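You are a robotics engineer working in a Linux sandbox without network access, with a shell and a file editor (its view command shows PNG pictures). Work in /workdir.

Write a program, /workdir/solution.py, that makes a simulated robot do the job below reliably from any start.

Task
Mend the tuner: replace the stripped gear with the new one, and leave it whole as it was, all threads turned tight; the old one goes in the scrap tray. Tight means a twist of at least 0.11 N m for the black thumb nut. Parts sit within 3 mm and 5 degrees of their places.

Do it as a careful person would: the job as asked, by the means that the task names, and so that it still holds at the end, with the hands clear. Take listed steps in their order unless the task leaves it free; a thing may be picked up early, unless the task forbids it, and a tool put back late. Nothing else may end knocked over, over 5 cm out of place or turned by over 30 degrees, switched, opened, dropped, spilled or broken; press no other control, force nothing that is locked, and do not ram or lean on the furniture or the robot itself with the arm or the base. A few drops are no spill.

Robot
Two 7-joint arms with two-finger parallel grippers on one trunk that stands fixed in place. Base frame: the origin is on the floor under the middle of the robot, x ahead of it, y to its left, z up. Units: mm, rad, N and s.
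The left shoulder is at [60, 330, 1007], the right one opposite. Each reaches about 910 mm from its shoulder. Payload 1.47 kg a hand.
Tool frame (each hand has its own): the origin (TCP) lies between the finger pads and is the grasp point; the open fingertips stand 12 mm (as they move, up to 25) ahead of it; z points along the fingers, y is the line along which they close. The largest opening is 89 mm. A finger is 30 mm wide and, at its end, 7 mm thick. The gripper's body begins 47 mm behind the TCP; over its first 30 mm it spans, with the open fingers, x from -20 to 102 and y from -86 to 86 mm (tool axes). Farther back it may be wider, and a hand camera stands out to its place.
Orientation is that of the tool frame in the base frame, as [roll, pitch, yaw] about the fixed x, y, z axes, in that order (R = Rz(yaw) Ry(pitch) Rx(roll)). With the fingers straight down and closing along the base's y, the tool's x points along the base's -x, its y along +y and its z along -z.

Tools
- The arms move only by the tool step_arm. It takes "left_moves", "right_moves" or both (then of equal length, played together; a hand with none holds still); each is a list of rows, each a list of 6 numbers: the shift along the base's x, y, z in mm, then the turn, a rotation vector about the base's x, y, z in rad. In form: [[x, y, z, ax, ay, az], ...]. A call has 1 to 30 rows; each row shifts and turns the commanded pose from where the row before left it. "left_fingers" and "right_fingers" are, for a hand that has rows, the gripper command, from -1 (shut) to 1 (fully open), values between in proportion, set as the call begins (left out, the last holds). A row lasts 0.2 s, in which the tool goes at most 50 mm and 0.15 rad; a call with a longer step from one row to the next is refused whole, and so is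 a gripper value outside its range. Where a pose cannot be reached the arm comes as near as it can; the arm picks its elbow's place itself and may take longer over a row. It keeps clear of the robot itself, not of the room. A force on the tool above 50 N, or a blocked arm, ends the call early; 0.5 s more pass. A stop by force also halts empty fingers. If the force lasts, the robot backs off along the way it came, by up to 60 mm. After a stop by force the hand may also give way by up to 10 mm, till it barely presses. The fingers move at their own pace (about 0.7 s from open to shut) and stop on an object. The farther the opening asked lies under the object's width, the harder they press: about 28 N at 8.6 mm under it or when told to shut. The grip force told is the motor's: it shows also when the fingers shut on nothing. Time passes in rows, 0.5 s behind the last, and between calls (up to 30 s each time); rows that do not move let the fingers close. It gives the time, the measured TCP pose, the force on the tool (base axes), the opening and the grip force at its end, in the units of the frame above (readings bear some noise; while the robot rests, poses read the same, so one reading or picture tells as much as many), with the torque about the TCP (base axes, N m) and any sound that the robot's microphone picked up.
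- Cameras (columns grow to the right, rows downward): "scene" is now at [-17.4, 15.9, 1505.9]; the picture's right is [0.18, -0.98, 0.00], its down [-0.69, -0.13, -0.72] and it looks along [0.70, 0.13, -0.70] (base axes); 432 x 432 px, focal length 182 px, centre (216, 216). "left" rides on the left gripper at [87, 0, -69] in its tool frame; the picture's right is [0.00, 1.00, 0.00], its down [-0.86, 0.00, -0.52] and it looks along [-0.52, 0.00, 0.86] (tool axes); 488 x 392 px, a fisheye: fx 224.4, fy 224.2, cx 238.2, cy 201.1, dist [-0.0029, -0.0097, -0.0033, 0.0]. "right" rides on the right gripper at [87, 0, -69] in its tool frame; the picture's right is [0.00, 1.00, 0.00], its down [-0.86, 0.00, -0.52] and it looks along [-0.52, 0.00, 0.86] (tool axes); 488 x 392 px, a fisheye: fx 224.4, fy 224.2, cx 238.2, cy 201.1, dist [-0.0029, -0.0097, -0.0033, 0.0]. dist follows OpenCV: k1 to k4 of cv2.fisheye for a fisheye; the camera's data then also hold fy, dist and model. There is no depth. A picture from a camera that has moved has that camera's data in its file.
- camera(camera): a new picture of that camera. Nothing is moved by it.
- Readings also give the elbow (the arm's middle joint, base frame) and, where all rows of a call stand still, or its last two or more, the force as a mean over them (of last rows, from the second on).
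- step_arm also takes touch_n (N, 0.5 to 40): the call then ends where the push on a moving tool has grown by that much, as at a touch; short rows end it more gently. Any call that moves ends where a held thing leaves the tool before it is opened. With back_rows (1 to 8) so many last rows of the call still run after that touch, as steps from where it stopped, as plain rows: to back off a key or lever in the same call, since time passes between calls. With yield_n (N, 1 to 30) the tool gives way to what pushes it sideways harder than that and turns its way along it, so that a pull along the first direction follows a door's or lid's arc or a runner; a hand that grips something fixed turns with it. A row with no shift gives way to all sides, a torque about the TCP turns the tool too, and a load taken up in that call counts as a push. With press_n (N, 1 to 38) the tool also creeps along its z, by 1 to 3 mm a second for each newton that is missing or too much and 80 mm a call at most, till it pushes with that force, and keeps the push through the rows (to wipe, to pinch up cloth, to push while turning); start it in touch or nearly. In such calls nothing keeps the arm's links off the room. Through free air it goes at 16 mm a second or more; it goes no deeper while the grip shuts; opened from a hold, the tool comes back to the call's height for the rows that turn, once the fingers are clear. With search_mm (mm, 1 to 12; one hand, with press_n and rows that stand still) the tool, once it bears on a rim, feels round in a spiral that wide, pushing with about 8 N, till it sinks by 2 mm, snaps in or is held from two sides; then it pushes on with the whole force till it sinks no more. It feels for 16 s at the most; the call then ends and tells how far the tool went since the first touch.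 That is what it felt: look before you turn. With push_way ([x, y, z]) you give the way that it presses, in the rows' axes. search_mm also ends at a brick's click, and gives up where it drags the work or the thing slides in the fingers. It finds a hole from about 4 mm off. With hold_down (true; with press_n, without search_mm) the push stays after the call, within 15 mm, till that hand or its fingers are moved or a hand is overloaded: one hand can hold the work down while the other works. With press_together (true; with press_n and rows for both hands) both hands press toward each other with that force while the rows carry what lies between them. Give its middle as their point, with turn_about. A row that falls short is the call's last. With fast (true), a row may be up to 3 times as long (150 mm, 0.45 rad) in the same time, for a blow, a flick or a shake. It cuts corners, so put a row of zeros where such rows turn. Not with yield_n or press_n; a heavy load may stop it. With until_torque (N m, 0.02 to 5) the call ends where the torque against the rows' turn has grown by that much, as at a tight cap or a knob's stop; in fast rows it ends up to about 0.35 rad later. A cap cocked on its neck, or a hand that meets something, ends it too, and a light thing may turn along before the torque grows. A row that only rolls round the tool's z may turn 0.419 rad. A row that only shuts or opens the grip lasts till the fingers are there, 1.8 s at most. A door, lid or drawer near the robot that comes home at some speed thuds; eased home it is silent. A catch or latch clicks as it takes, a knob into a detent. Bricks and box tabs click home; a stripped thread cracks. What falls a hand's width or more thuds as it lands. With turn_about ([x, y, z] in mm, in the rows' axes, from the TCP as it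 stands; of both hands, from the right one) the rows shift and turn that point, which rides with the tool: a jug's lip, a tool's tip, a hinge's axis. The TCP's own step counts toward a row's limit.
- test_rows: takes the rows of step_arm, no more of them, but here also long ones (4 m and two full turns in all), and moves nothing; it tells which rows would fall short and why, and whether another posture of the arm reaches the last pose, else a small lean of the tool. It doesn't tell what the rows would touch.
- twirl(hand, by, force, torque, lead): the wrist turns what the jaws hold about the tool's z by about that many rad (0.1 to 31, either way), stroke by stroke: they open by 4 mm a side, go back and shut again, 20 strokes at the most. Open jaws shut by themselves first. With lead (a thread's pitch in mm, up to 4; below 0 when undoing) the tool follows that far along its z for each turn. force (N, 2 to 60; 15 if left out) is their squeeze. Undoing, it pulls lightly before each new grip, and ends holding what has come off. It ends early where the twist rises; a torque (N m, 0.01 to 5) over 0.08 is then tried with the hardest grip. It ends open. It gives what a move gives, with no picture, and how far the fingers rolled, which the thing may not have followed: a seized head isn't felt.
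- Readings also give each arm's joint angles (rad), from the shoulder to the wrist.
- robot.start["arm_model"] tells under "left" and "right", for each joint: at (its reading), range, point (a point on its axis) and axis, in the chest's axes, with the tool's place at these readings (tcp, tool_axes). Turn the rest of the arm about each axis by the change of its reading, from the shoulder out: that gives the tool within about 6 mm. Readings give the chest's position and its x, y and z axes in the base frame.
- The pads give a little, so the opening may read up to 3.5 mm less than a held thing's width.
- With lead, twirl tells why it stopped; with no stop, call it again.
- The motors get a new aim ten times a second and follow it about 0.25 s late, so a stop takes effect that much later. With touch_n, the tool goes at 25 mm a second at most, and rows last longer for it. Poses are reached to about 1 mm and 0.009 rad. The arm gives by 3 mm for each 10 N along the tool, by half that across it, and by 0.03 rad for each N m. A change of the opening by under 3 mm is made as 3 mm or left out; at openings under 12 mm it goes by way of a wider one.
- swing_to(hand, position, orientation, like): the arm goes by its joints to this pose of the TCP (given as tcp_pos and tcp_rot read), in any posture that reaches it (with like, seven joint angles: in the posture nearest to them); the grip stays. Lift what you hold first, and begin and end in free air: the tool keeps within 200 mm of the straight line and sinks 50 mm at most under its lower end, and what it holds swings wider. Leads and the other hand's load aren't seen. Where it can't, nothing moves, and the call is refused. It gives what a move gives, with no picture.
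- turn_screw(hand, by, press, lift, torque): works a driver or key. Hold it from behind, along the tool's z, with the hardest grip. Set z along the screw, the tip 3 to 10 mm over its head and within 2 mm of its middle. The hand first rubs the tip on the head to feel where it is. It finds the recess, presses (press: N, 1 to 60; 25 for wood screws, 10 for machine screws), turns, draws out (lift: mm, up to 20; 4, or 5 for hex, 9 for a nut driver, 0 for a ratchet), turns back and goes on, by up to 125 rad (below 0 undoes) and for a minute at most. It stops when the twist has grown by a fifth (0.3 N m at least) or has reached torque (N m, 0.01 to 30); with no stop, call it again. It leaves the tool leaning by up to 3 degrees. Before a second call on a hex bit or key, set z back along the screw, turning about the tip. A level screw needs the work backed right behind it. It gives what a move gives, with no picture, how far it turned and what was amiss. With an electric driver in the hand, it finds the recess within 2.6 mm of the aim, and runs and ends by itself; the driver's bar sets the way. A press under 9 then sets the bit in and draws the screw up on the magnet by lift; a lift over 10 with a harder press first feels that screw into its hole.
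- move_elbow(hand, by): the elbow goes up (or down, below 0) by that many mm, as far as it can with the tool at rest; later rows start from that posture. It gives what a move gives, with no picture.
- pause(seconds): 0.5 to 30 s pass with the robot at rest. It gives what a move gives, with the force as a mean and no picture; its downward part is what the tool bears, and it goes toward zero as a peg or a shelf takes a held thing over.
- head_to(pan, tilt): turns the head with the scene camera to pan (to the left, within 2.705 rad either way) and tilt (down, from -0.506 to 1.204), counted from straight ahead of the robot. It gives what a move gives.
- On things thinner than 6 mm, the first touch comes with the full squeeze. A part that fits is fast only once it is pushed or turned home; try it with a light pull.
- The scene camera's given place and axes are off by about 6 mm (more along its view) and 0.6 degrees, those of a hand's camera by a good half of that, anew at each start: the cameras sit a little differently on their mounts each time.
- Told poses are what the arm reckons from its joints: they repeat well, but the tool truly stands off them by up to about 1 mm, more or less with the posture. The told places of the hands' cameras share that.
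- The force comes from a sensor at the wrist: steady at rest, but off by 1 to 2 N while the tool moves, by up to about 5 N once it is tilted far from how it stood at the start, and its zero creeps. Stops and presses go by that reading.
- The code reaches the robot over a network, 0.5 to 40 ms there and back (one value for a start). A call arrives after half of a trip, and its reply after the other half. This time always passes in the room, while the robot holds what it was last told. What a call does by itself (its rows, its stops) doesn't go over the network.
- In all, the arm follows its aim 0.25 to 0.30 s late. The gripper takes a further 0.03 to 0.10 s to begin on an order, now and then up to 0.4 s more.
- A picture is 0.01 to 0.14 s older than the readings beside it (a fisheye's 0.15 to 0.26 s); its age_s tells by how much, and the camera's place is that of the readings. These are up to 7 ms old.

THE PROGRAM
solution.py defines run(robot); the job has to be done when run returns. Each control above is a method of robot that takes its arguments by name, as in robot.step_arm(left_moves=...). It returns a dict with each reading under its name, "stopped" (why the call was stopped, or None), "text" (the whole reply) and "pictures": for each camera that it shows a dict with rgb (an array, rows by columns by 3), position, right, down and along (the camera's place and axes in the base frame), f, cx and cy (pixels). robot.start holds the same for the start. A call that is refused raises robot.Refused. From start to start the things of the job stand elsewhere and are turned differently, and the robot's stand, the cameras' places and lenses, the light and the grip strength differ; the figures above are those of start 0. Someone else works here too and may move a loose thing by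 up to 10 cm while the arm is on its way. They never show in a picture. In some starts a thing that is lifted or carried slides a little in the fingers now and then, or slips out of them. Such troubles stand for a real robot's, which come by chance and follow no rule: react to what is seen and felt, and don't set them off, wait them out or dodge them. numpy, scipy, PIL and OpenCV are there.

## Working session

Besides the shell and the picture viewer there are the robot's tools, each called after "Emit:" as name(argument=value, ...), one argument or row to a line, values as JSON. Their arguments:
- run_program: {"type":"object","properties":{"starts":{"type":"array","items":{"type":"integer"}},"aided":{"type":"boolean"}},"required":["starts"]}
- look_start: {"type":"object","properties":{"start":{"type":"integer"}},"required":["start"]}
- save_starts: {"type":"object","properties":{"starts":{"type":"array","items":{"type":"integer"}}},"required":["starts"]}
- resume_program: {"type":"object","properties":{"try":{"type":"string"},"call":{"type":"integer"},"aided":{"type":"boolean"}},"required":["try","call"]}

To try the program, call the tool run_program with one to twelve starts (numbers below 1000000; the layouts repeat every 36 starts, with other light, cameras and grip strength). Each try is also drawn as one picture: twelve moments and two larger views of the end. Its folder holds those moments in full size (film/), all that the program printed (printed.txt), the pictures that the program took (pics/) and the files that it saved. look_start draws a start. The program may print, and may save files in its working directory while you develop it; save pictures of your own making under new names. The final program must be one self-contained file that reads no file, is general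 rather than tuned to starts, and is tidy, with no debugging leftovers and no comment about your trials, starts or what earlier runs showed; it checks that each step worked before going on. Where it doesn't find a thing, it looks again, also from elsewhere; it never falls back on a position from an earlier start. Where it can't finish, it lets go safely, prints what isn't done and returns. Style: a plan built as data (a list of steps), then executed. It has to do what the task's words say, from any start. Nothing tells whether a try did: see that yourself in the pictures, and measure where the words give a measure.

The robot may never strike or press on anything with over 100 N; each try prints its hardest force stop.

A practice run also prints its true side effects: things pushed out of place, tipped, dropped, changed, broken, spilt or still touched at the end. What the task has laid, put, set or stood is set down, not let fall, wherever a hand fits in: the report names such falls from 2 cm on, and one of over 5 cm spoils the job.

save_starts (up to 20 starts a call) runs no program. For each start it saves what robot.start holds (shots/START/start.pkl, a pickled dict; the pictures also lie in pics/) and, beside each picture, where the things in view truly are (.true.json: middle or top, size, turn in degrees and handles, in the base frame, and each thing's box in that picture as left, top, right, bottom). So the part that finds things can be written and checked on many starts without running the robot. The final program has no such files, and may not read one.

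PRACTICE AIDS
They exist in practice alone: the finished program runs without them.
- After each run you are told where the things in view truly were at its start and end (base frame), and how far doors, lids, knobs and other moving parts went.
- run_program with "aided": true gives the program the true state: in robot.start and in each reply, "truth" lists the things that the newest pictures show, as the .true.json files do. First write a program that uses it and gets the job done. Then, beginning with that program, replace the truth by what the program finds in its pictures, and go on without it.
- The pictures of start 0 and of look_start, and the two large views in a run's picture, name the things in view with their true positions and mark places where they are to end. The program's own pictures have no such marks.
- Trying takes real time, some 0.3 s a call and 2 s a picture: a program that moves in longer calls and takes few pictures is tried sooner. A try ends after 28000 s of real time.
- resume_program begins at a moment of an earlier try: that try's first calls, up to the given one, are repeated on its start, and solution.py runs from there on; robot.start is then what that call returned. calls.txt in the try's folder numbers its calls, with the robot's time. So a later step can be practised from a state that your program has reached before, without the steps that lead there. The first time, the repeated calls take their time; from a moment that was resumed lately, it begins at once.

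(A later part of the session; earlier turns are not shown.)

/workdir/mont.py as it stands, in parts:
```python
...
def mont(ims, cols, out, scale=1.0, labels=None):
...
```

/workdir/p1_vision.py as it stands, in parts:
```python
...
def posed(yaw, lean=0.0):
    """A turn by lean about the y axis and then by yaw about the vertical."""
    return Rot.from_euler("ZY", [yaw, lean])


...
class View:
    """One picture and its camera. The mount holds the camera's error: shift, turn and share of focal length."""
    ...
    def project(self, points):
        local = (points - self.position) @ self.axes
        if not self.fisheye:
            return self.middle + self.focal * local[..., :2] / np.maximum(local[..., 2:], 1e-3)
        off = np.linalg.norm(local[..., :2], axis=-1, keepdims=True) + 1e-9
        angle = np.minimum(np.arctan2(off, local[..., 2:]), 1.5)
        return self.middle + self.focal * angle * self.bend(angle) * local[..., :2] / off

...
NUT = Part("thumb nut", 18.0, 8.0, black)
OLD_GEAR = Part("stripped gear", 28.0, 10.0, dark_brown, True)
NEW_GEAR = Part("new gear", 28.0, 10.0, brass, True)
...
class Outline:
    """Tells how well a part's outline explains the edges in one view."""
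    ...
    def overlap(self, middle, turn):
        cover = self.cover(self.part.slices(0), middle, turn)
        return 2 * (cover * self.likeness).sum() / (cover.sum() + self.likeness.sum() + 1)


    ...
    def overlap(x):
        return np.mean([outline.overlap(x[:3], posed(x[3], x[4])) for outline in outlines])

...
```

```bash
cd /workdir && sed -n 300,562p p1_vision.py; cat p3_dev.py x5.py x2.py dig.py
```

```text
def plate_edge(a, b):
    off = off_plate(a, b)
    return -off * np.exp(-off ** 2 / 2) * ((a < 11) | ((a > 25.5) & (abs(b) < 12)))


def match_pattern(view, stud, pattern, reach, yaws, pitch, size=32):
    """Stud and yaw at which a light-and-dark pattern at the plate's height fits best, and how well."""
    (_, _, blue), _ = view.shades(lattice(stud + PLATE_TOP * UP, size + reach, pitch))
    offsets = lattice(np.zeros(3), size, pitch)
    scores = np.array([cv2.matchTemplate(blue.astype(np.float32), blur(pattern(*along_across(offsets, 0, yaw)), 0.7),
                                         cv2.TM_CCOEFF_NORMED) for yaw in yaws])
    turn, *shift = peak(scores)
    place = stud + np.append(np.array(shift) - (scores.shape[1] - 1) / 2, 0) * pitch
    return place, np.interp(turn, np.arange(len(yaws)), yaws), scores.max()


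def match_tuner(view, guess):
    return match_pattern(view, guess, whole_tuner, 60, np.arange(-PI, PI, PI / 36), 1.0)


def match_plate(view, stud, yaw):
    return match_pattern(view, stud, plate_edge, 7, yaw + np.linspace(-0.12, 0.12, 17), 0.25)


def tuner_heights(a, b):
    """How high the tuner and its block stand over the bench, without gear and nut."""
    boxes = [(0, 0, 57, 42, 9.0), (0, 0, 38, 41, PLATE_TOP), (20, 0, 7, 26, NUT_SEAT), (20, -38, 4, 16, NUT_SEAT),
             (*BUTTON, BUTTON_RADIUS, BUTTON_RADIUS - 2, NUT_SEAT), (0, 0, 4, 4, STUD_TOP)]
    return np.max([top * ((abs(a - a0) < da) & (abs(b - b0) < db)) for a0, b0, da, db, top in boxes], axis=0)


def tray_red(red, green, blue):
    return (red > 0.15) * ramp(red / (green + 0.03), 1.7, 2.1) * ramp(green / (blue + 0.02), 1.35, 1.15)


def tray_inset(points, tray):
    return (TRAY_SIZE / 2 - abs(np.stack(along_across(points, *tray), -1))).min(-1)


def find_tray(views, centre, half=380, pitch=2.0):
    """The red tray's middle and the heading of its short side, or None."""
    points = lattice(centre + (TRAY_RIM - 4) * UP, half, pitch)
    votes, counts = 0, 0.3
    for view in views:
        rgb, seen = view.shades(points)
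        votes += seen * tray_red(*rgb)
        counts += seen
    red = ndimage.binary_closing(votes / counts > 0.3, iterations=3)
    trays = []
    for outline in cv2.findContours(red.astype(np.uint8), cv2.RETR_EXTERNAL, cv2.CHAIN_APPROX_SIMPLE)[0]:
        corners = cv2.boxPoints(cv2.minAreaRect(outline))[:, ::-1] * pitch
        sides = sorted((corners[1] - corners[0], corners[2] - corners[1]), key=np.linalg.norm)
        misfit = abs(np.linalg.norm(sides, axis=1) - TRAY_SIZE).sum()
        if misfit < 30 and cv2.contourArea(outline) * pitch ** 2 > 0.6 * TRAY_SIZE.prod():
            trays.append((misfit, level(points[0, 0, :2] + corners.mean(0), centre[2]), np.arctan2(*sides[0][::-1])))
    return min(trays, key=lambda tray: tray[0])[1:] if trays else None


def tray_is_at(view, tray):
    """Whether a view that may show only some of the tray has it where it was."""
    points = lattice(tray[0] + (TRAY_RIM - 4) * UP, 170, 2.0)
    rgb, seen = view.shades(points)
    red, inside = seen & (tray_red(*rgb) > 0.3), seen & (tray_inset(points, tray) > 0)
    return (red & inside).sum() > 0.65 * (red | inside).sum()


def drill_base(views, centre, pitch=5.0):
    """Points of the bench that the drill's green base covers; its table hangs over them."""
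    points = lattice(centre + 20 * UP, 400, pitch)
    votes = 0
    for view in views:
        (red, green, blue), seen = view.shades(points)
        votes += seen & (green > 1.25 * red) & (green > 0.12) & (green > 0.9 * blue)
    return points[ndimage.binary_opening(votes > 0, iterations=2)] - 20 * UP


# ---------------------------------------------------------------- the loose parts

def black(red, green, blue):
    return ramp(red, 0.5, 0.35) * ramp(red - blue, 0.12, 0.06) * ramp(green - red, 0.08, 0.04)


def dark_brown(red, green, blue):
    return ramp(red, 0.68, 0.55) * ramp(red / (blue + 0.03), 1.2, 1.5) * ramp(green / (red + 0.02), 0.4, 0.5) \
        * ramp(green / (red + 0.02), 0.85, 0.75)


def brass(red, green, blue):
    return ramp(green / (blue + 0.03), 1.25, 1.7) * ramp(green / (red + 0.02), 0.62, 0.75) * ramp(red / (green + 0.02), 0.85, 0.95)


@dataclass(frozen=True)
class Part:
    name: str
    width: float
    height: float
    colour: callable
    toothed: bool = False

    def slices(self, swell):
        """The part's outline at nine heights, about its middle."""
        turn = np.linspace(0, 2 * PI, 6 * TEETH, endpoint=False)
        gaps = ramp(np.cos(TEETH * (turn + HOLE_TO_TEETH)), -0.6, 0.6)
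        radius = self.width / 2 + swell - self.toothed * TOOTH_DEPTH * gaps
        heights = np.linspace(0, self.height - self.toothed * HUB_HEIGHT, 9) - self.height / 2
        return np.stack(np.broadcast_arrays(radius * np.cos(turn), radius * np.sin(turn), heights[:, None]), -1)

    def mouth(self):
        """The corners of the square hole in a gear's top."""
        return np.array([[(1, 1, 1), (-1, 1, 1), (-1, -1, 1), (1, -1, 1)]]) * [HOLE, HOLE, self.height] / 2

    def spins(self):
        """Turns about its axis in which the part looks different, in steps of a sixth of a tooth."""
        return np.arange(6 * TEETH // 4 if self.toothed else 1) * 2 * PI / TEETH / 6

    def under(self, tilt):
        """How far the part reaches under its middle."""
        return self.width / 2 * abs(np.sin(tilt)) + self.height / 2 * abs(np.cos(tilt))


NUT = Part("thumb nut", 18.0, 8.0, black)
OLD_GEAR = Part("stripped gear", 28.0, 10.0, dark_brown, True)
NEW_GEAR = Part("new gear", 28.0, 10.0, brass, True)


@dataclass
class Pose:
    """How a part lies: flat with a side of its hole toward yaw, or with its axis tilted toward yaw."""
    middle: np.ndarray
    yaw: float
    tilt: float
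    fit: float


class Outline:
    """Tells how well a part's outline explains the edges in one view."""

    def __init__(self, view, part, near):
        self.view, self.part = view, part
        half = int((part.width / 2 + 16) * view.focal[0] / np.linalg.norm(near - view.position)) + 4
        middle = view.project(near).round()
        self.size, self.corner = 2 * half + 1, middle - half
        self.colour = cv2.getRectSubPix(view.rgb, (self.size, self.size), tuple(middle))
        self.mean = blur(self.colour, 2)
        self.spread = (blur(self.colour ** 2, 2) - self.mean ** 2).sum(-1) + 60
        self.likeness = part.colour(*np.moveaxis(self.colour / view.white, -1, 0))

    def cover(self, shapes, middle, turn):
        canvas = np.zeros((4 * self.size, 4 * self.size), np.uint8)
        pixels = (self.view.project(shapes @ turn.as_matrix().T + middle) - self.corner) * 4 + 1.5
        for outline in (pixels * 16).round().astype(np.int32):
            cv2.fillPoly(canvas, [outline], 255, shift=4)
        return blur(cv2.resize(canvas, (self.size, self.size), interpolation=cv2.INTER_AREA), 0.7) / 255

    def explains(self, cover):
        mean = blur(cover, 2)
        spread = blur(cover ** 2, 2) - mean ** 2
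        joint = blur(self.colour * cover[..., None], 2) - self.mean * mean[..., None]
        return ((joint ** 2).sum(-1) / self.spread).sum() / (spread.sum() + 1)

    def score(self, middle, turn, swell=-0.2):
        features = [self.part.slices(np.clip(swell, -0.8, 0.5))]
        facing = turn.apply(UP) @ (self.view.position - middle) / np.linalg.norm(self.view.position - middle)
        if self.part.toothed and abs(facing) > 0.5:
            features.append(self.part.mouth() * np.sign(facing))
        return np.mean([self.explains(self.cover(shapes, middle, turn)) for shapes in features])

    def overlap(self, middle, turn):
        cover = self.cover(self.part.slices(0), middle, turn)
        return 2 * (cover * self.likeness).sum() / (cover.sum() + self.likeness.sum() + 1)


def part_guesses(view, part, centre, half=300, pitch=1.5):
    """Places at centre's height that show a spot of the part's colour and size, the likeliest first."""
    points = lattice(centre, half, pitch)
    rgb, seen = view.shades(points)
    likeness = part.colour(*rgb)
    radius = part.width / 2
    score = ring_mean(likeness * seen, 0, radius - 1, pitch) - ring_mean(likeness, radius + 5, radius + 11, pitch)
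    if part is NEW_GEAR:    # glare can wash its colour out
        light = rgb[0] + rgb[1]
        dark_middle = 1 - ring_mean(light, 0, 3, pitch) / (ring_mean(light, 7, 11, pitch) + 0.1)
        score = np.maximum(score, dark_middle * ring_mean(seen * ramp(light, 1.5, 1.8), 7, 11, pitch) ** 4)
    on_bench = ring_mean(view.bare(points), 20, 80, pitch) > 0.25
    return best_places(score * on_bench * (apart(points, centre) < half - 25), points, 0.3, 15)


def fit_flat(views, part, near):
    """The pose of a part that lies flat with its middle at near's height."""
    outlines = [Outline(view, part, near) for view in views]

    def score(x):
        return np.mean([outline.score(level(x, near[2]), posed(x[2]), x[3]) for outline in outlines])

    x = max(((*point[:2], 0, -0.2) for point in lattice(near, 4.5, 1.5).reshape(-1, 3)), key=score)
    x = max(((*point[:2], spin, -0.2) for point in lattice(level(x, 0), 1, 1).reshape(-1, 3) for spin in part.spins()), key=score)
    x, fit = climb(score, x, (0.7, 0.7, 0.04, -0.3))
    return Pose(level(x, near[2]), x[2], 0.0, fit)


def fit_level(views, part, starts):
    """The pose of a part that lies level at any height, from the best of these middles and spins."""
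    outlines = [Outline(view, part, np.mean(starts, axis=0)[:3]) for view in views]

    def score(x):
        return np.mean([outline.score(x[:3], posed(x[3]), x[4]) for outline in outlines])

    x, fit = climb(score, max(((*start, -0.2) for start in starts), key=score), (0.5, 0.5, 2, 0.03, -0.3))
    return Pose(x[:3], x[3], 0.0, fit)


def fit_tilted(views, part, near):
    """The pose of a part that may lie in any way."""
    outlines = [Outline(view, part, near) for view in views]

    def score(x):
        return np.mean([outline.score(x[:3], posed(x[3], x[4]) * posed(x[5])) for outline in outlines])

    def overlap(x):
        return np.mean([outline.overlap(x[:3], posed(x[3], x[4])) for outline in outlines])

    turns = [(yaw, tilt) for tilt in (0.5, 1.0, PI / 2) for yaw in np.arange(12) * PI / 6]
    starts = sorted(((*near, *turn) for turn in turns), key=overlap)[-3:]
    fits = []
    for start in starts:
        x, _ = climb(overlap, start, (2, 2, 3, 0.3, 0.3))
        x = max(((*x, spin) for spin in part.spins()), key=score)
        fits.append(climb(score, x, (0.7, 0.7, 1, 0.1, 0.1, 0.04)))
    x, fit = max(fits, key=lambda found: found[1])
    return Pose(x[:3], x[3], wrap(x[4], PI), fit)


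def find_part(views, part, guess):
    """The pose of the part that the first view shows at guess, on the bench or above it."""
    pixel = views[0].project(guess)
    ray = np.array([views[0].on_level(pixel, guess[2] + rise) for rise in np.arange(0, 62, 2.0)])
    disc = lattice(np.zeros(3), part.width / 2 + 3, 1.5)
    weight = np.where(apart(disc, np.zeros(3)) < part.width / 2, 1, -0.5)
    near = max(ray, key=lambda point: sum((part.colour(*view.shades(point + disc)[0]) * weight).sum() for view in views))
    if near[2] < guess[2] + 7:
        pose = fit_flat(views, part, guess)
    else:
        pose = fit_flat(views, part, near)
    raised = fit_level(views, part, [(*pose.middle, pose.yaw)])
    if abs(raised.middle[2] - guess[2]) > 2.5:
        pose = raised
    if pose.fit < 0.6:
        tilted = fit_tilted(views, part, near)
        if tilted.fit > pose.fit + 0.05 and abs(tilted.tilt) > 0.15:
            return tilted
    return pose


def hub_contrast(view, middle):
    """How plainly the top of a level gear shows the rim of its hub, on the side toward the camera."""
    toward = np.arctan2(*(view.position - middle)[1::-1])
    radii = np.arange(6, 12, 0.2)
    turn, radius = np.meshgrid(toward + np.linspace(-1.3, 1.3, 53), radii, indexing="ij")
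    rgb, _ = view.shades(middle + np.stack(np.broadcast_arrays(radius * np.cos(turn), radius * np.sin(turn), NEW_GEAR.height / 2), -1))
    light = np.log(rgb.sum(0) + 0.05)
    rings = ndimage.gaussian_filter(light, (3, 1)) - ndimage.gaussian_filter(light, (3, 4))
    return np.sqrt(np.mean(rings[:, abs(radii - HUB_RADIUS) < 0.9] ** 2))


# ================= development hooks =================
import pickle as _pk, sys as _sys, time as _time, traceback as _tb
np.set_printoptions(suppress=True, precision=2, linewidth=200)
_LOG = []; _N = [0]; _TR = {}; _JOB = [None]; _T = [0.0]
def _log(*a):
    with open("log.txt", "a") as f: print(f"{_T[0]:6.1f}", *a, file=f)
def _fmt(x):
    if isinstance(x, (float, np.floating)): return f"{x:.2f}"
    if isinstance(x, np.ndarray): return str(x) if x.size < 12 else f"<{x.shape}>"
    if isinstance(x, (list, tuple)): return "(" + ", ".join(_fmt(y) for y in x[:5]) + ")"
    if isinstance(x, Part): return x.name
    if isinstance(x, Pose): return f"Pose[{x.middle} yaw {np.degrees(x.yaw):.1f} tilt {x.tilt:.2f} fit {x.fit:.2f}]"
    if isinstance(x, View): return f"v{getattr(x, 'n', '?')}"
    if isinstance(x, (Job, Hand)) or callable(x): return ""
    return str(x)
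def _trace(owner, name, args=True):
    f = owner[name] if isinstance(owner, dict) else getattr(owner, name)
    def g(*a, **k):
        r = f(*a, **k)
        _log(name, *([_fmt(x) for x in a] if args else []), "->", _fmt(r * [1, 1, 1, 100, 100, 100, 100] if name == "calibrate" else r))
        return r
    if isinstance(owner, dict): owner[name] = g
    else: setattr(owner, name, g)
for _n in ("find_bench_height", "tuner_guesses", "find_tray", "calibrate", "match_tuner", "match_plate"): _trace(globals(), _n, False)
for _n in ("find_part", "part_guesses", "fit_flat"): _trace(globals(), _n)
_trace(globals(), "tray_is_at", False)
_ta = Job.twist_after
def _ta2(s, t):
    r = _ta(s, t); _log(f"twist {t:.2f} undone {s.undone:.2f} -> {r:.3f}"); return r
Job.twist_after = _ta2
_gn = Job.grip_nut
def _gn2(s, y):
    _gn(s, y); _log(f"#{s.robot.calls} grip_nut undone {s.undone:.1f} tcp {s.hand.position} open {s.hand.opening} grasp {s.hand.reading('grasp_force')} F {s.hand.reading('ft_force')} unloaded {s.unloaded}")
Job.grip_nut = _gn2
_nl = Job.nut_lifts_free
def _nl2(s):
    r = _nl(s); _log("lift F", s.hand.reading("ft_force"), s.unloaded, s.hand.position, r); return r
Job.nut_lifts_free = _nl2
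for _n in ("nut_is_on_thread", "free_spot", "choose_grip", "seen_in_hand", "lower_onto_stud", "feel_for_hole", "nut_lifts_free", "shift_bench", "wind_up", "break_nut_loose", "feel_top"): _trace(Job, _n)
_SHORT = {"black thumb nut": "nut", "stripped gear": "old", "new gear": "new", "scrap tray inside": "tray", "open gear tuner": "tuner"}
class _Robot:
    def __init__(s, r): s._r = r; s.start = r.start; s.Refused = r.Refused; s.calls = 0
    def __getattr__(s, k):
        def call(**a):
            r = getattr(s._r, k)(**a); s.calls += 1; _T[0] = r.get("clock", _T[0]); s.last = r
            if r.get("stopped"): _log(f"#{s.calls} STOP", r["stopped"][:110], *[(r[h + "_tcp_pos"], r[h + "_ft_force"], r[h + "_moment"]) for h in ("left", "right") if h + "_moves" in a])
            for l in r["text"].split("\n") if k != "camera" else []:
                if l and not l.startswith(("left", "right", "chest", "head", "clock", "stopped")): _log(f"#{s.calls} TEXT", l[:200])
            return r
        return call
_look = Hand.look
def _look2(s):
    v = _look(s); _N[0] += 1; v.n = _N[0]; tr = {_SHORT[t["name"]]: t for t in s.robot.last.get("truth") or [] if t["name"] in _SHORT}; _TR.update(tr)
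    who = "/".join(_sys._getframe(k).f_code.co_name for k in (2, 1))
    _pk.dump(dict(pic=v.picture, mount=s.mount.copy(), opening=s.opening, pos=s.position, rot=s.reading("tcp_rot"), known=dict(_TR), who=who, stud=_JOB[0].stud, yaw=_JOB[0].worm_yaw), open(f"v{v.n:03d}.pkl", "wb"))
    g = _JOB[0].grip; ex = ""
    if g and (t := tr.get({"thumb nut": "nut", "stripped gear": "old", "new gear": "new"}[g.part.name])):
        ex = f"HELD {s.turn.inv().apply(np.array(t['centre']) - s.position)} tilt {t['tilt']} twist {np.degrees(wrap(np.radians(t['yaw']) - s.measured_angles()[0], PI / 2)):.1f}"
    now = {k: (t.get("centre", t.get("top")), t["yaw"], t.get("tilt")) for k, t in tr.items()}
    ch = {k: x for k, x in now.items() if _LAST.get(k) != x}; _LAST.update(now)
    _log(f"#{s.robot.calls} v{v.n} {who} tcp {s.position} yaw {s.yaw:.2f} open {s.opening} q {s.reading('joint angles')[[0,2,4]]}", ex, str(ch).replace(".0", "").replace("'", "") if ch else "")
    return v
_LAST = {}
Hand.look = _look2
_attempt = attempt
def attempt(job, what, actions):
    _JOB[0] = job; _log(f"#{job.robot.calls} ==== {what}")
    if job.hand and not job.grip and what.startswith(("take the thumb", "put", "seat", "screw")):
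        st = {k: v for k, v in job.__dict__.items() if k not in ("robot", "hands", "hand", "grip", "last_seen", "survey")}
        _pk.dump(dict(st=st, hand=job.hand.name, mount=job.hand.mount, seen={p.name: x for p, x in job.last_seen.items()}, survey=[v.picture for v in job.survey]), open(f"state{job.robot.calls:03d}.pk", "wb"))
    def wrapped(f):
        def g(j):
            try: f(j)
            except Trouble as t: _log("TROUBLE", t, "@", "/".join(x.name for x in _tb.extract_tb(t.__traceback__)[1:] if x.name not in ("g", "require"))); raise
            except Exception: _log("TROUBLE", _tb.format_exc()); raise
        return g
    return _attempt(job, what, [wrapped(f) for f in actions])
_run = run
def run(robot):
    t = _time.time()
    try: _run(_Robot(robot))
    except Exception: _log(_tb.format_exc()); print(_tb.format_exc()[-600:])
    print(f"t={_T[0]:.0f} real={_time.time() - t:.0f}")

def _restore(robot, path):
    s = _pk.load(open(path, "rb")); job = Job(robot); job.__dict__.update(s["st"]); _JOB[0] = job
    job.hand = job.hands[s["hand"] == "right"]; job.hand.mount = s["mount"]
    job.last_seen = {p: s["seen"][p.name] for p in (NUT, OLD_GEAR, NEW_GEAR) if p.name in s["seen"]}
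    job.survey = [View(p, s["mount"]) for p in s["survey"]]
    return job

_mv = Hand.move
def _mv2(s, point, yaw=None, lean=0.0, *a, **k):
    y0 = s.yaw; r = _mv(s, point, yaw, lean, *a, **k)
    if not r and not s.reply["stopped"]:
        _log("SHORT", point, "got", s.position, f"yaw {y0:.2f} ->", _fmt(yaw), f"got {s.yaw:.2f} lean {lean:.2f} got {s.lean:.2f}", s.reading("joint angles"), s.reading("elbow"))
    return r
Hand.move = _mv2
_hc = hub_contrast
def hub_contrast(v, m):
    r = _hc(v, m); _log(f"HUB {r:.3f} true tilt", _TR.get("new", {}).get("tilt")); return r

import random
_DROPS = {}
_step = Hand.step
def _step2(s, rows, opening=None, **o):
    j = _JOB[0]; rows = np.array(rows, float)
    if j and j.grip and not o and opening is None and np.abs(rows[:, :3].sum(0)).max() > 12 and rows[:, 2].sum() > -5 and _DROPS.get(j.grip.part, 0) < 3 and random.random() < 0.4:
        _DROPS[j.grip.part] = _DROPS.get(j.grip.part, 0) + 1
        moving = rows[np.abs(rows).sum(1) > 0]; share = random.uniform(0.3, 1.0); fine = np.repeat(moving / 2, 2, axis=0); k = max(int(share * len(fine)), 1)
        _step(s, fine[:k][:30]); _step(s, list(fine[k:k + 2]) + [np.zeros(6)] * 2, s.opening + 8); s.adopt_measured_pose(); s.set_opening(SHUT)
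        _log("STOP DROP left the tool (" + str(s.position.tolist()) + ")")
        raise Trouble("DROPPED " + j.grip.part.name)
    return _step(s, rows, opening, **o)
Hand.step = _step2

def _flip(part, key):
    def f(j):
        j.find(part)
        if _TR[key]["tilt"] > 170: return
        j.fetch(part); j.turn_over(); j.find(part)
        require(_TR[key]["tilt"] > 170, "SABOTAGE not flipped yet")
    return f
PLAN[6:6] = [Step("SABOTAGE gear", (Job.straighten_arm, _flip(NEW_GEAR, "new")), 8), Step("SABOTAGE nut", (Job.straighten_arm, _flip(NUT, "nut")), 8)]
import sys,re
def digest(run, start="==== seat the new", end=None):
    on=False; tw=[]
    for l in open(run+'/log.txt'):
        l=l.rstrip()
        if start in l: on=True
        if not on: continue
        if end and end in l: break
        m=re.search(r'twist (\S+) undone (\S+) -> (\S+)',l)
        if m: tw.append((m.group(2),m.group(3)[1:4])); continue
        if tw: print('   twists from',tw[0][0],' '.join(t[1] for t in tw)); tw=[]
        if any(k in l for k in ('part_guesses','grip_nut','get the hand clear','tray_is_at','nut_lifts_free ','find_tray ->','wind_up','free_spot')): continue
        if 'fit_flat (v' in l and l.split('fit_flat')[1].split(')')[0].count('v')==2: continue
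        if re.search(r'v\d+ ',l) and '_look2' in l and 'HELD' not in l and '{' not in l: continue
        l=re.sub(r'stopped in row \d+ \(\w+ hand\): ','',l); l=re.sub(r'changed by as much as was asked; the commanded pose now[^(]*','',l)
        l=l.replace('/_look2','').replace('Pose[','').replace('tilt 0.00 ',''); l=re.sub(r' +',' ',l); l=re.sub(r'(\.\d)\d',r'\1',l) if 'fit' not in l and 'seen' not in l and 'STOP' not in l and 'match' not in l else l
        if 'fit_flat' in l or 'find_part' in l: l=re.sub(r' \[[^\]]*\] ->',' ->',l)
        print(l[:220])
if __name__=='__main__': digest(*sys.argv[1:])
```

```bash
cd /workdir && python dig.py runs/037_start41 "==== seat the new" | head -70 | cut -c1-200; cat mont.py
```

```text
 268.5 #155 ==== seat the new gear
 273.5 match_plate -> ([566.01 97.39 860.4 ], -2.34, 0.32)
 277.4 find_part (v26, v27) new gear -> [644.61 50.02 865.4 ] yaw 36.0 fit 0.59]
 277.4 choose_grip new gear [644.61 50.02 865.4 ] yaw 36.0 fit 0.59] (v26, v27) -> (3.77, 0.00, -4.50, True)
 285.0 fit_flat (v28) new gear -> [645.4 50.18 865.4 ] yaw 36.5 fit 0.64]
 288.8 #167 v29 take tcp [649.5 52.6 886.3] yaw 3.7 open 27.8 q [ 0.2 0.2 -0.1] HELD [-5.1 -0.5 21.3 ] tilt 0 twist 1.1 {new: ([645, 50, 865], 37, 0)}
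 288.8 fit_flat (v29) new gear -> [645.77 49.19 865.4 ] yaw 36.8 fit 0.61]
 288.8 seen_in_hand v29 20.90 -> ([-5.02 0.61 20.9 ], 0.02)
 291.4 #169 v30 check_hub_is_up tcp [649.3 52.3 950.6] yaw 3.7 open 27.8 q [ 0.2 0.2 -0.1] HELD [-4.8 -0.6 20.6 ] tilt 0 twist 1.1 {new: ([645, 50, 930], 37, 0)}
 291.4 fit_flat (v30) new gear -> [645.59 48.85 929.7 ] yaw 36.4 fit 0.36]
 291.4 seen_in_hand v30 20.90 -> ([-5.03 0.65 20.9 ], 0.01)
 291.4 HUB 0.11 true tilt 0
 296.1 STOP DROP left the tool ([569.0, 101.3, 950.7])
 296.1 TROUBLE DROPPED new gear @ fit_new_gear/lower_onto_stud/travel/go/_mv2/move/<genexpr>/_step2
 297.1 #173 ==== seat the new gear
 298.7 #175 v31 measure_tuner tcp [509.9 39.6 950.4] yaw 3.9 open 11.8 q [ 0.2 0.3 -0.0] {new: ([675, 44, 865], -91, 180)}
 298.7 match_plate -> ([566.17 97.58 860.4 ], -2.34, 0.32)
 306.8 feel_top -> 43.1
 314.8 find_part (v34, v35) new gear -> [675.97 42.55 865.4 ] yaw 3.5 fit 0.56]
 314.8 choose_grip new gear [675.97 42.55 865.4 ] yaw 3.5 fit 0.56] (v34, v35) -> (4.77, 0.00, -4.50, True)
 324.7 fit_flat (v36) new gear -> [676.27 42.62 865.4 ] yaw 4.4 fit 0.54]
 328.5 #192 v37 take tcp [675.9 47. 885.8] yaw 4.7 open 27.8 q [ 0.4 0.0 -0.0] HELD [-3. -0.0 20.8 ] tilt 180 twist -4.4 {new: ([676, 44, 865], -91, 180)}
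 328.5 fit_flat (v37) new gear -> [676.5 43.4 865.4] yaw 83.5 fit 0.43]
 328.5 seen_in_hand v37 20.40 -> ([-3.63 0.4 20.4 ], 0.14)
 331.1 #194 v38 check_hub_is_up tcp [676.4 47.2 950.7] yaw 4.7 open 27.4 q [ 0.4 0.0 -0.0] HELD [-4.2 0.3 20.7 ] tilt 180 twist -8.4 {new: ([677, 43, 930], -95, 180)}
 331.1 fit_flat (v38) new gear -> [677.4 41.25 930.3 ] yaw 17.2 fit 0.40]
 331.1 seen_in_hand v38 20.40 -> ([-6. 0.66 20.4 ], -0.07)
 331.1 HUB 0.08 true tilt 180
 335.9 #196 STOP the held thing left the tool; the commanded pose is now the measured one ([493.1, 24.1, 917.9], [-0.1, -0.2, 0.2], [0.02, -0.03, 0.0])
 335.9 TROUBLE the part slipped out of the fingers @ check_hub_is_up/turn_over/set_down/go/_mv2/move/<genexpr>/_step2/step
 338.5 #198 ==== seat the new gear
 340.1 #200 v39 measure_tuner tcp [511. 40.1 950. ] yaw 3.9 open 11.8 q [ 0.3 0.2 -0.0] {new: ([490, 22, 865], -163, 180)}
 340.1 match_plate -> ([565.69 97.23 860.4 ], -2.34, 0.32)
 344.4 find_part (v40, v41) new gear -> [490.94 20.81 865.4 ] yaw 21.2 fit 0.62]
 344.4 choose_grip new gear [490.94 20.81 865.4 ] yaw 21.2 fit 0.62] (v40, v41) -> (3.51, 0.00, -4.50, True)
 351.8 fit_flat (v42) new gear -> [490.52 20.78 865.4 ] yaw 20.8 fit 0.62]
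 356.3 #210 v43 take tcp [494.9 22.3 885.9] yaw 3.5 open 27.8 q [ 0.3 0.2 -0.1 ] HELD [-5.0 -0.4 20.9 ] tilt 180 twist -4.1 {new: ([490, 21, 865], -163, 180)}
 356.3 fit_flat (v43) new gear -> [491.32 20.4 865.4 ] yaw 14.2 fit 0.42]
 356.3 seen_in_hand v43 20.50 -> ([-4.03 0.55 20.5 ], -0.12)
 358.9 #212 v44 check_hub_is_up tcp [494.9 22.8 950.7] yaw 3.5 open 27.8 q [ 0.3 0.2 -0.0] HELD [-5.2 -0.0 20.6] tilt 180 twist -4.2 {new: ([490, 21, 930], -163, 180)}
 358.9 fit_flat (v44) new gear -> [489.18 19.69 930.19] yaw 39.8 fit 0.33]
 358.9 seen_in_hand v44 20.50 -> ([-6.5 0.86 20.49], 0.01)
 358.9 HUB 0.09 true tilt 180
 367.2 #216 STOP the force on the tool ([493.1, 23.8, 885.9], [0.0, -0.8, 0.0], [0.13, -0.05, 0.0])
 371.6 #220 v45 look_down_at tcp [413.4 20.4 950.1] yaw 3.7 open 88.8 q [ 0.4 0.2 -0. ] {new: ([489, 22, 865], -158, 180)}
 373.2 find_part (v45, v46) new gear -> [489. 21.31 865.4 ] yaw 26.1 fit 0.61]
 381.0 fit_flat (v47) new gear -> [489.05 21.09 865.4 ] yaw 25.4 fit 0.62]
 397.1 #232 STOP the force on the tool ([505.6, 29.2, 889.0], [0.0, -0.6, 0.5], [0.07, -0.07, -0.01])
 401.9 #236 v48 look_down_at tcp [455.7 -47.8 950.3] yaw 3.7 open 88.4 q [ 0.5 0.2 -0.0] {new: ([489, 27, 874], 117, 90)}
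 403.3 find_part (v48, v49) new gear -> [489.08 25.49 874.56] yaw 207.6 tilt -1.51 fit 0.42]
 486.9 TROUBLE the new gear is nowhere to be seen @ check_hub_is_up/turn_over/find
 487.9 #273 ==== seat the new gear
 490.7 match_plate -> ([565.7 97.47 860.4 ], -2.34, 0.33)
 493.8 find_part (v65, v66) new gear -> [488.44 26.03 869.66] yaw 208.0 tilt -1.47 fit 0.39]
 577.4 TROUBLE the new gear is nowhere to be seen @ take_new_gear/fetch/pick_up/find
 578.3 #314 ==== seat the new gear
 581.1 match_plate -> ([566.02 97.31 860.4 ], -2.34, 0.33)
 585.5 find_part (v82, v83) new gear -> [489.21 25.8 875.57] yaw 207.9 tilt 1.57 fit 0.52]
 585.5 choose_grip new gear [489.21 25.8 875.57] yaw 207.9 tilt 1.57 fit 0.52] (v82, v83) -> (3.63, 0.00, -9.00, False)
 599.8 STOP DROP left the tool ([497.4, 29.7, 928.3])
 599.8 TROUBLE DROPPED new gear @ take_new_gear/fetch/pick_up/take/rise/_mv2/move/<genexpr>/_step2
 602.2 #329 ==== seat the new gear
 603.8 #331 v84 measure_tuner tcp [510.6 40.1 950.7] yaw 3.9 open 11.8 q [ 0.1 0.5 -0.1] {new: ([464, 2, 865], -164, 180)}
 603.8 match_plate -> ([565.92 97.45 860.4 ], -2.33, 0.32)
 608.1 find_part (v85, v86) new gear -> [464.21 1.15 865.4 ] yaw 20.3 fit 0.63]
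 608.1 choose_grip new gear [464.21 1.15 865.4 ] yaw 20.3 fit 0.63] (v85, v86) -> (3.50, 0.00, -4.50, True)
 615.3 fit_flat (v87) new gear -> [464.47 0.88 865.4 ] yaw 21.0 fit 0.58]
 618.8 #341 v88 take tcp [468.9 2.3 886. ] yaw 3.5 open 27.8 q [ 0.1 0.5 -0.1] HELD [-4.9 -0.4 21.0] tilt 180 twist -4.3 {new: ([464, 1, 865], -164, 180)}
 618.8 fit_flat (v88) new gear -> [464.93 -0.13 865.4 ] yaw 10.2 fit 0.39]
 618.8 seen_in_hand v88 20.62 -> ([-4.46 0.89 20.62], 0.14)
import sys, cv2, numpy as np
def mont(ims, cols, out, scale=1.0, labels=None):
    ims=[cv2.resize(i,None,fx=scale,fy=scale,interpolation=cv2.INTER_CUBIC if scale>1 else cv2.INTER_AREA) for i in ims]
    h=max(i.shape[0] for i in ims); w=max(i.shape[1] for i in ims)
    rows=(len(ims)+cols-1)//cols
    M=np.zeros((rows*h,cols*w,3),np.uint8)
    for k,i in enumerate(ims):
        if i.ndim==2: i=np.dstack([i]*3)
        r,c=divmod(k,cols); M[r*h:r*h+i.shape[0],c*w:c*w+i.shape[1]]=i
        if labels: cv2.putText(M,str(labels[k]),(c*w+3,r*h+14),0,0.5,(0,255,0),1)
    cv2.imwrite(out,M)
if __name__=='__main__':
    out=sys.argv[1]; cols=int(sys.argv[2]); sc=float(sys.argv[3]); fs=sys.argv[4:]
    mont([cv2.imread(f) for f in fs],cols,out,sc,[f.split('/')[-1][:-4] for f in fs])
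```

```bash
cd /workdir && grep -n "find_part\|TROUBLE" runs/037_start41/log.txt | sed -n '/ 618\./,$p' | head -0; awk '$1>619' runs/037_start41/log.txt | grep "find_part\|TROUBLE\|{new" | cut -c1-220 | head -50
```

```text
 621.3 #343 v89 check_hub_is_up/_look2 tcp [469.2   2.4 950.8] yaw 3.50 open 27.8 q [ 0.16  0.56 -0.14] HELD [-5.4  -0.48 20.79] tilt 180 twist -4.3 {new: ([464, 1, 930], -164, 180)}
 634.1 #351 v90 look_down_at/_look2 tcp [413.3  19.9 950.6] yaw 3.71 open 88.8 q [ 0.17  0.55 -0.02]  {new: ([489, 22, 865], -158, 180)}
 635.9 find_part (v90, v91) new gear [488.68  19.48 865.4 ] -> Pose[[489.25  21.05 865.4 ] yaw 26.1 tilt 0.00 fit 0.60]
 652.5 TROUBLE DROPPED new gear @ check_hub_is_up/turn_over/take/rise/_mv2/move/<genexpr>/_step2
 658.1 #365 v93 measure_tuner/_look2 tcp [510.4  39.5 950.9] yaw 3.95 open 11.8 q [ 0.2   0.41 -0.11]  {new: ([508, 26, 865], -175, 180)}
 662.4 find_part (v94, v95) new gear [507.84  24.88 865.4 ] -> Pose[[508.03  25.29 865.4 ] yaw 8.5 tilt 0.00 fit 0.63]
 678.5 #377 v98 check_hub_is_up/_look2 tcp [507.8  20.9 950.5] yaw 1.72 open 27.8 q [-0.03  0.72 -0.24] HELD [-5.2   0.01 20.49] tilt 180 twist -3.4 {new: ([507, 26, 930], -175, 180)}
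 694.1 #385 v99 look_down_at/_look2 tcp [457.4 -47.1 950.4] yaw 3.71 open 88.8 q [ 0.3   0.52 -0.17]  {new: ([490, 21, 865], -67, 180)}
 695.7 find_part (v99, v100) new gear [490.53  20.38 865.4 ] -> Pose[[490.41  20.52 865.4 ] yaw 26.5 tilt 0.00 fit 0.61]
 724.3 #401 v102 look_down_at/_look2 tcp [457.4 -47.2 950.2] yaw 3.71 open 88.8 q [ 0.25  0.58 -0.19]  {new: ([488, 30, 874], -63, 90)}
 726.0 find_part (v102, v103) new gear [485.65  31.98 865.4 ] -> Pose[[487.57  28.69 874.07] yaw 207.1 tilt -1.51 fit 0.41]
 809.5 TROUBLE the new gear is nowhere to be seen @ check_hub_is_up/turn_over/find
 816.5 find_part (v119, v120) new gear [485.65  30.48 865.4 ] -> Pose[[488.71  29.55 872.22] yaw 31.9 tilt -1.20 fit 0.37]
 900.4 TROUBLE the new gear is nowhere to be seen @ take_new_gear/fetch/pick_up/find
 907.3 find_part (v136, v137) new gear [485.65  30.48 865.4 ] -> Pose[[487.65  29.16 873.86] yaw 209.0 tilt -1.49 fit 0.43]
 990.9 TROUBLE the new gear is nowhere to be seen @ take_new_gear/fetch/pick_up/find
 998.0 find_part (v153, v154) new gear [485.65  30.48 865.4 ] -> Pose[[489.18  29.42 871.6 ] yaw 27.6 tilt 1.46 fit 0.42]
1081.8 TROUBLE the new gear is nowhere to be seen @ take_new_gear/fetch/pick_up/find
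1088.7 find_part (v170, v171) new gear [485.65  31.98 865.4 ] -> Pose[[487.88  29.13 873.35] yaw 208.3 tilt -1.48 fit 0.41]
1172.2 TROUBLE the new gear is nowhere to be seen @ take_new_gear/fetch/pick_up/find
1179.1 find_part (v187, v188) new gear [485.65  30.48 865.4 ] -> Pose[[489.39  29.87 872.75] yaw 28.0 tilt 1.46 fit 0.40]
1262.9 TROUBLE the new gear is nowhere to be seen @ take_new_gear/fetch/pick_up/find
1270.0 find_part (v204, v205) new gear [485.65  30.48 865.4 ] -> Pose[[489.89  29.53 874.15] yaw 28.0 tilt 1.48 fit 0.39]
1353.8 TROUBLE the new gear is nowhere to be seen @ take_new_gear/fetch/pick_up/find
1360.9 find_part (v221, v222) new gear [485.65  30.48 865.4 ] -> Pose[[487.99  28.99 872.48] yaw 205.6 tilt 1.55 fit 0.37]
1444.2 TROUBLE the new gear is nowhere to be seen @ take_new_gear/fetch/pick_up/find
1451.1 find_part (v238, v239) new gear [485.65  30.48 865.4 ] -> Pose[[487.92  29.33 873.75] yaw 208.8 tilt -1.49 fit 0.40]
1534.6 TROUBLE the new gear is nowhere to be seen @ take_new_gear/fetch/pick_up/find
1541.4 find_part (v255, v256) new gear [485.65  30.48 865.4 ] -> Pose[[487.89  28.98 873.3 ] yaw 208.8 tilt -1.48 fit 0.39]
1624.8 TROUBLE the new gear is nowhere to be seen @ take_new_gear/fetch/pick_up/find
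1631.9 find_part (v272, v273) new gear [485.65  30.48 865.4 ] -> Pose[[487.36  29.29 872.73] yaw 207.9 tilt -1.49 fit 0.39]
1715.3 TROUBLE the new gear is nowhere to be seen @ take_new_gear/fetch/pick_up/find
1722.1 find_part (v289, v290) new gear [485.65  30.48 865.4 ] -> Pose[[487.95  28.85 874.07] yaw 208.7 tilt -1.47 fit 0.41]
1805.5 TROUBLE the new gear is nowhere to be seen @ take_new_gear/fetch/pick_up/find
1812.3 find_part (v306, v307) new gear [485.65  30.48 865.4 ] -> Pose[[489.49  29.73 872.63] yaw 28.4 tilt 1.46 fit 0.40]
1896.0 TROUBLE the new gear is nowhere to be seen @ take_new_gear/fetch/pick_up/find
1902.9 find_part (v323, v324) new gear [485.65  30.48 865.4 ] -> Pose[[487.82  28.83 873.6 ] yaw 209.0 tilt -1.48 fit 0.40]
1987.0 TROUBLE the new gear is nowhere to be seen @ take_new_gear/fetch/pick_up/find
```

```bash
cd /workdir && cat > crop.py <<'EOF'
import sys, pickle, cv2, numpy as np
from p1_vision import *
from mont import mont
def load(run,n):
    d=pickle.load(open(f"{run}/v{n:03d}.pkl","rb")); v=View(d['pic'],d['mount'],d['opening']); v.d=d; return v
def crop(v,p,h=45,s=4):
    c=v.project(np.array(p,float)).round().astype(int)
    im=cv2.getRectSubPix(v.rgb,(2*h,2*h),(float(c[0]),float(c[1]))).clip(0,255).astype(np.uint8)[...,::-1]
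    return cv2.resize(im,None,fx=s,fy=s,interpolation=cv2.INTER_CUBIC)
if __name__=='__main__':
    run,key=sys.argv[1:3]; ns=list(map(int,sys.argv[3:])); ims=[]
    for n in ns:
        v=load(run,n); ims.append(crop(v,v.d['known'][key]['centre']))
    mont(ims,4,'v/c.png',1.0,ns)
EOF
python crop.py runs/037_start41 new 48 49 65 66 82 83
```

```text
(no output)
```

View /workdir/v/c.png

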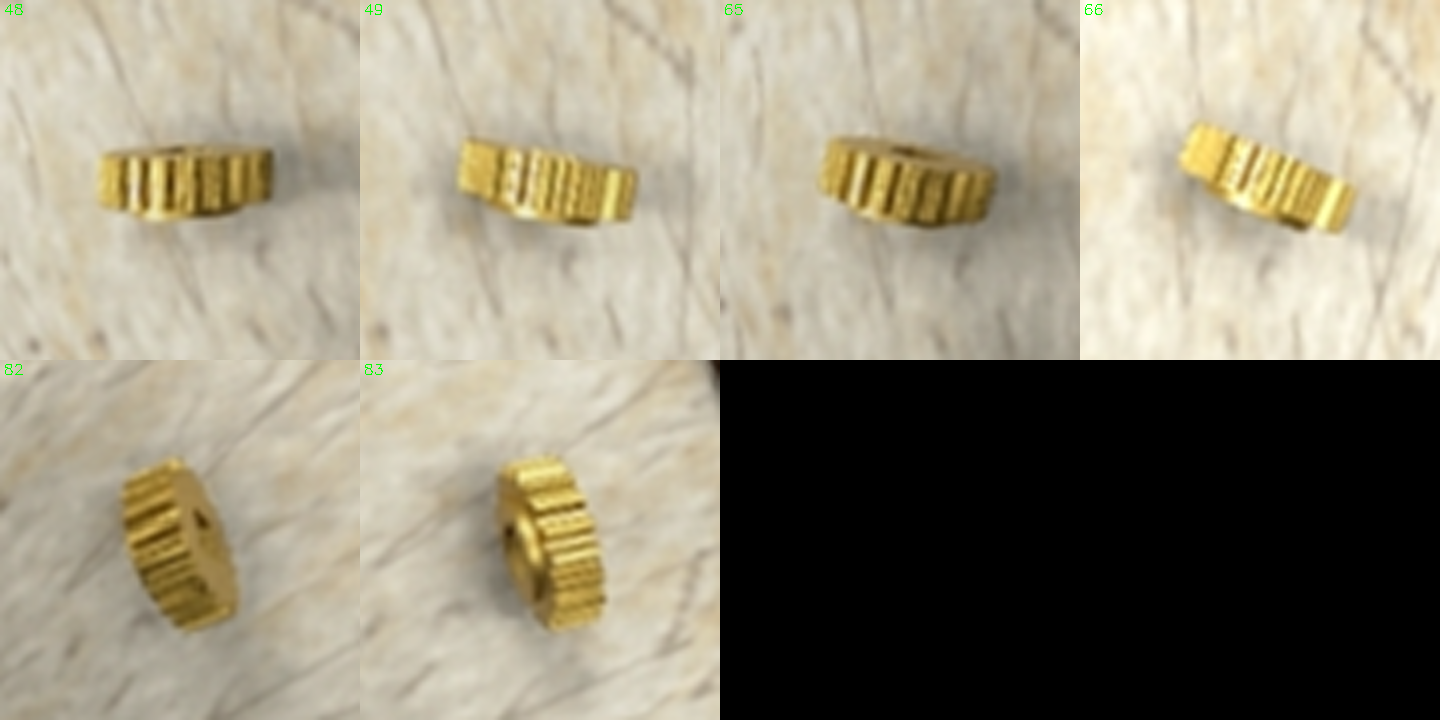

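```bash
cd /workdir && cat > t_fits.py <<'EOF'
import re,glob,sys,pickle,numpy as np
from crop import *
P={"new gear":(NEW_GEAR,"new"),"stripped gear":(OLD_GEAR,"old"),"thumb nut":(NUT,"nut")}
rows=[]
for run in sorted(glob.glob("runs/03[0-9]_start*")):
    seen=[]
    try: lines=open(run+"/log.txt").read().split("\n")
    except: continue
    for l in lines:
        m=re.search(r"find_part \(v(\d+), v(\d+)\) (.*?) \[(.*?)\] -> Pose\[\[(.*?)\] yaw (\S+) tilt (\S+) fit (\S+)\]",l)
        if not m: continue
        a,b=int(m[1]),int(m[2]); part,key=P[m[3]]; mid=np.array(m[5].split(),float); yaw=np.radians(float(m[6])); tilt=float(m[7]); fit=float(m[8])
        if sum(np.linalg.norm(mid-s)<4 for s in seen)>=2: continue
        seen.append(mid)
        try: vs=[load(run,a),load(run,b)]
        except: continue
        k=vs[1].d['known'].get(key)
        if not k: continue
        err=np.linalg.norm(np.array(k['centre'])-mid)
        ov=np.mean([Outline(v,part,mid).overlap(mid,posed(yaw,tilt)) for v in vs])
        rows.append((key,err<8,fit,ov,tilt,err,run[5:],a,k['tilt']))
pickle.dump(rows,open("fits.pk","wb"))
for key in ("new","old","nut"):
    T=[r for r in rows if r[0]==key and r[1]]; F=[r for r in rows if r[0]==key and not r[1]]
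    print(key,len(T),len(F))
    print(" true low:",[(r[2],round(float(r[3]),2),r[4],r[6],r[7]) for r in sorted(T,key=lambda r:r[2])[:10]])
    print(" true lowest overlap:",[(r[2],round(float(r[3]),2),r[4],r[6],r[7]) for r in sorted(T,key=lambda r:r[3])[:6]])
    print(" false high:",[(r[2],round(float(r[3]),2),r[4],round(r[5]),r[6],r[7]) for r in sorted(F,key=lambda r:-r[2])[:12]])
    print(" false high ov:",[(r[2],round(float(r[3]),2),r[4],round(r[5]),r[6],r[7]) for r in sorted(F,key=lambda r:-r[3])[:8]])
EOF
python t_fits.py
```

```text
new 102 1
 true low: [(0.37, 0.61, -1.2, '037_start41', 119), (0.39, 0.65, -1.47, '037_start41', 65), (0.42, 0.76, -1.51, '030_start30', 30), (0.42, 0.68, -1.51, '037_start41', 48), (0.43, 0.68, -1.49, '037_start41', 136), (0.46, 0.73, -1.53, '030_start30', 84), (0.47, 0.68, -1.31, '030_start27', 82), (0.48, 0.81, 1.52, '030_start13', 30), (0.49, 0.72, -1.48, '030_start27', 30), (0.5, 0.83, 1.54, '030_start22', 40)]
 true lowest overlap: [(0.67, 0.39, 0.0, '037_start40', 28), (0.58, 0.41, 0.0, '036_start32', 22), (0.64, 0.44, 0.0, '030_start18', 25), (0.66, 0.44, 0.0, '030_start18', 23), (0.62, 0.44, 0.0, '030_start22', 30), (0.67, 0.44, 0.0, '034_start18', 45)]
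 false high: [(0.45, 0.76, 0.0, 8, '037_start45', 47)]
 false high ov: [(0.45, 0.76, 0.0, 8, '037_start45', 47)]
old 30 156
 true low: [(0.35, 0.75, 0.0, '037_start42', 48), (0.42, 0.38, 0.0, '037_start47', 30), (0.5, 0.65, 0.0, '037_start47', 39), (0.52, 0.64, 0.0, '037_start47', 37), (0.53, 0.51, 0.0, '037_start47', 32), (0.54, 0.79, 0.0, '036_start28', 21), (0.56, 0.84, 0.0, '037_start41', 23), (0.56, 0.75, 0.0, '037_start42', 32), (0.58, 0.82, 0.0, '036_start15', 19), (0.58, 0.75, 0.0, '037_start42', 27)]
 true lowest overlap: [(0.42, 0.38, 0.0, '037_start47', 30), (0.59, 0.48, 0.0, '037_start47', 20), (0.53, 0.51, 0.0, '037_start47', 32), (0.59, 0.56, 0.0, '037_start47', 25), (0.52, 0.64, 0.0, '037_start47', 37), (0.5, 0.65, 0.0, '037_start47', 39)]
 false high: [(0.63, 0.36, 0.0, 247, '037_start47', 150), (0.62, 0.42, 0.0, 247, '037_start47', 64), (0.55, 0.31, 0.87, 149, '037_start47', 51), (0.55, 0.34, 0.63, 155, '037_start47', 137), (0.49, 0.27, -1.25, 230, '037_start47', 49), (0.48, 0.42, 1.14, 187, '037_start47', 234), (0.44, 0.43, 0.74, 142, '037_start47', 158), (0.43, 0.64, 1.29, 76, '037_start47', 30), (0.43, 0.4, 1.19, 186, '037_start47', 129), (0.42, 0.38, 1.18, 181, '037_start47', 85), (0.42, 0.34, 1.05, 177, '037_start47', 136), (0.42, 0.31, 1.05, 180, '037_start47', 137)]
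 false high ov: [(0.33, 0.66, 0.0, 11, '037_start47', 113), (0.32, 0.65, 0.0, 13, '037_start47', 76), (0.43, 0.64, 1.29, 76, '037_start47', 30), (0.41, 0.59, 0.97, 147, '037_start47', 67), (0.28, 0.57, 0.0, 186, '037_start47', 56), (0.21, 0.55, 0.0, 188, '037_start47', 92), (0.23, 0.55, 0.0, 181, '037_start47', 126), (0.3, 0.55, 0.85, 184, '037_start47', 164)]
nut 105 65
 true low: [(0.45, 0.38, -1.43, '030_start18', 68), (0.46, 0.42, -1.52, '030_start18', 53), (0.47, 0.42, -1.38, '030_start18', 52), (0.47, 0.42, 1.38, '030_start18', 55), (0.58, 0.59, 0.98, '034_start18', 6), (0.68, 0.92, 0.0, '030_start30', 45), (0.7, 0.76, 0.0, '035_start18', 54), (0.72, 0.78, 0.0, '030_start30', 54), (0.75, 0.88, -1.53, '030_start30', 62), (0.75, 0.89, -1.55, '030_start30', 64)]
 true lowest overlap: [(0.88, 0.37, 0.0, '035_start18', 33), (0.45, 0.38, -1.43, '030_start18', 68), (0.47, 0.42, -1.38, '030_start18', 52), (0.47, 0.42, 1.38, '030_start18', 55), (0.46, 0.42, -1.52, '030_start18', 53), (0.88, 0.54, 0.0, '035_start18', 57)]
 false high: [(0.92, 0.89, 0.0, 9, '030_start13', 45), (0.91, 0.89, 0.0, 153, '037_start43', 35), (0.91, 0.9, 0.0, 124, '037_start43', 49), (0.88, 0.9, 0.0, 75, '030_start13', 123), (0.81, 0.89, 0.0, 9, '030_start13', 47), (0.65, 0.15, -1.21, 264, '034_start18', 16), (0.52, 0.42, 1.45, 12, '030_start18', 75), (0.51, 0.72, -1.36, 69, '035_start18', 38), (0.5, 0.73, 1.36, 72, '035_start18', 39), (0.49, 0.43, 1.57, 10, '030_start18', 59), (0.49, 0.43, 1.05, 30, '030_start18', 66), (0.49, 0.17, -0.63, 205, '034_start18', 8)]
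 false high ov: [(0.91, 0.9, 0.0, 124, '037_start43', 49), (0.88, 0.9, 0.0, 75, '030_start13', 123), (0.91, 0.89, 0.0, 153, '037_start43', 35), (0.92, 0.89, 0.0, 9, '030_start13', 45), (0.81, 0.89, 0.0, 9, '030_start13', 47), (0.5, 0.73, 1.36, 72, '035_start18', 39), (0.51, 0.72, -1.36, 69, '035_start18', 38), (0.4, 0.68, 1.31, 113, '037_start44', 44)]
```

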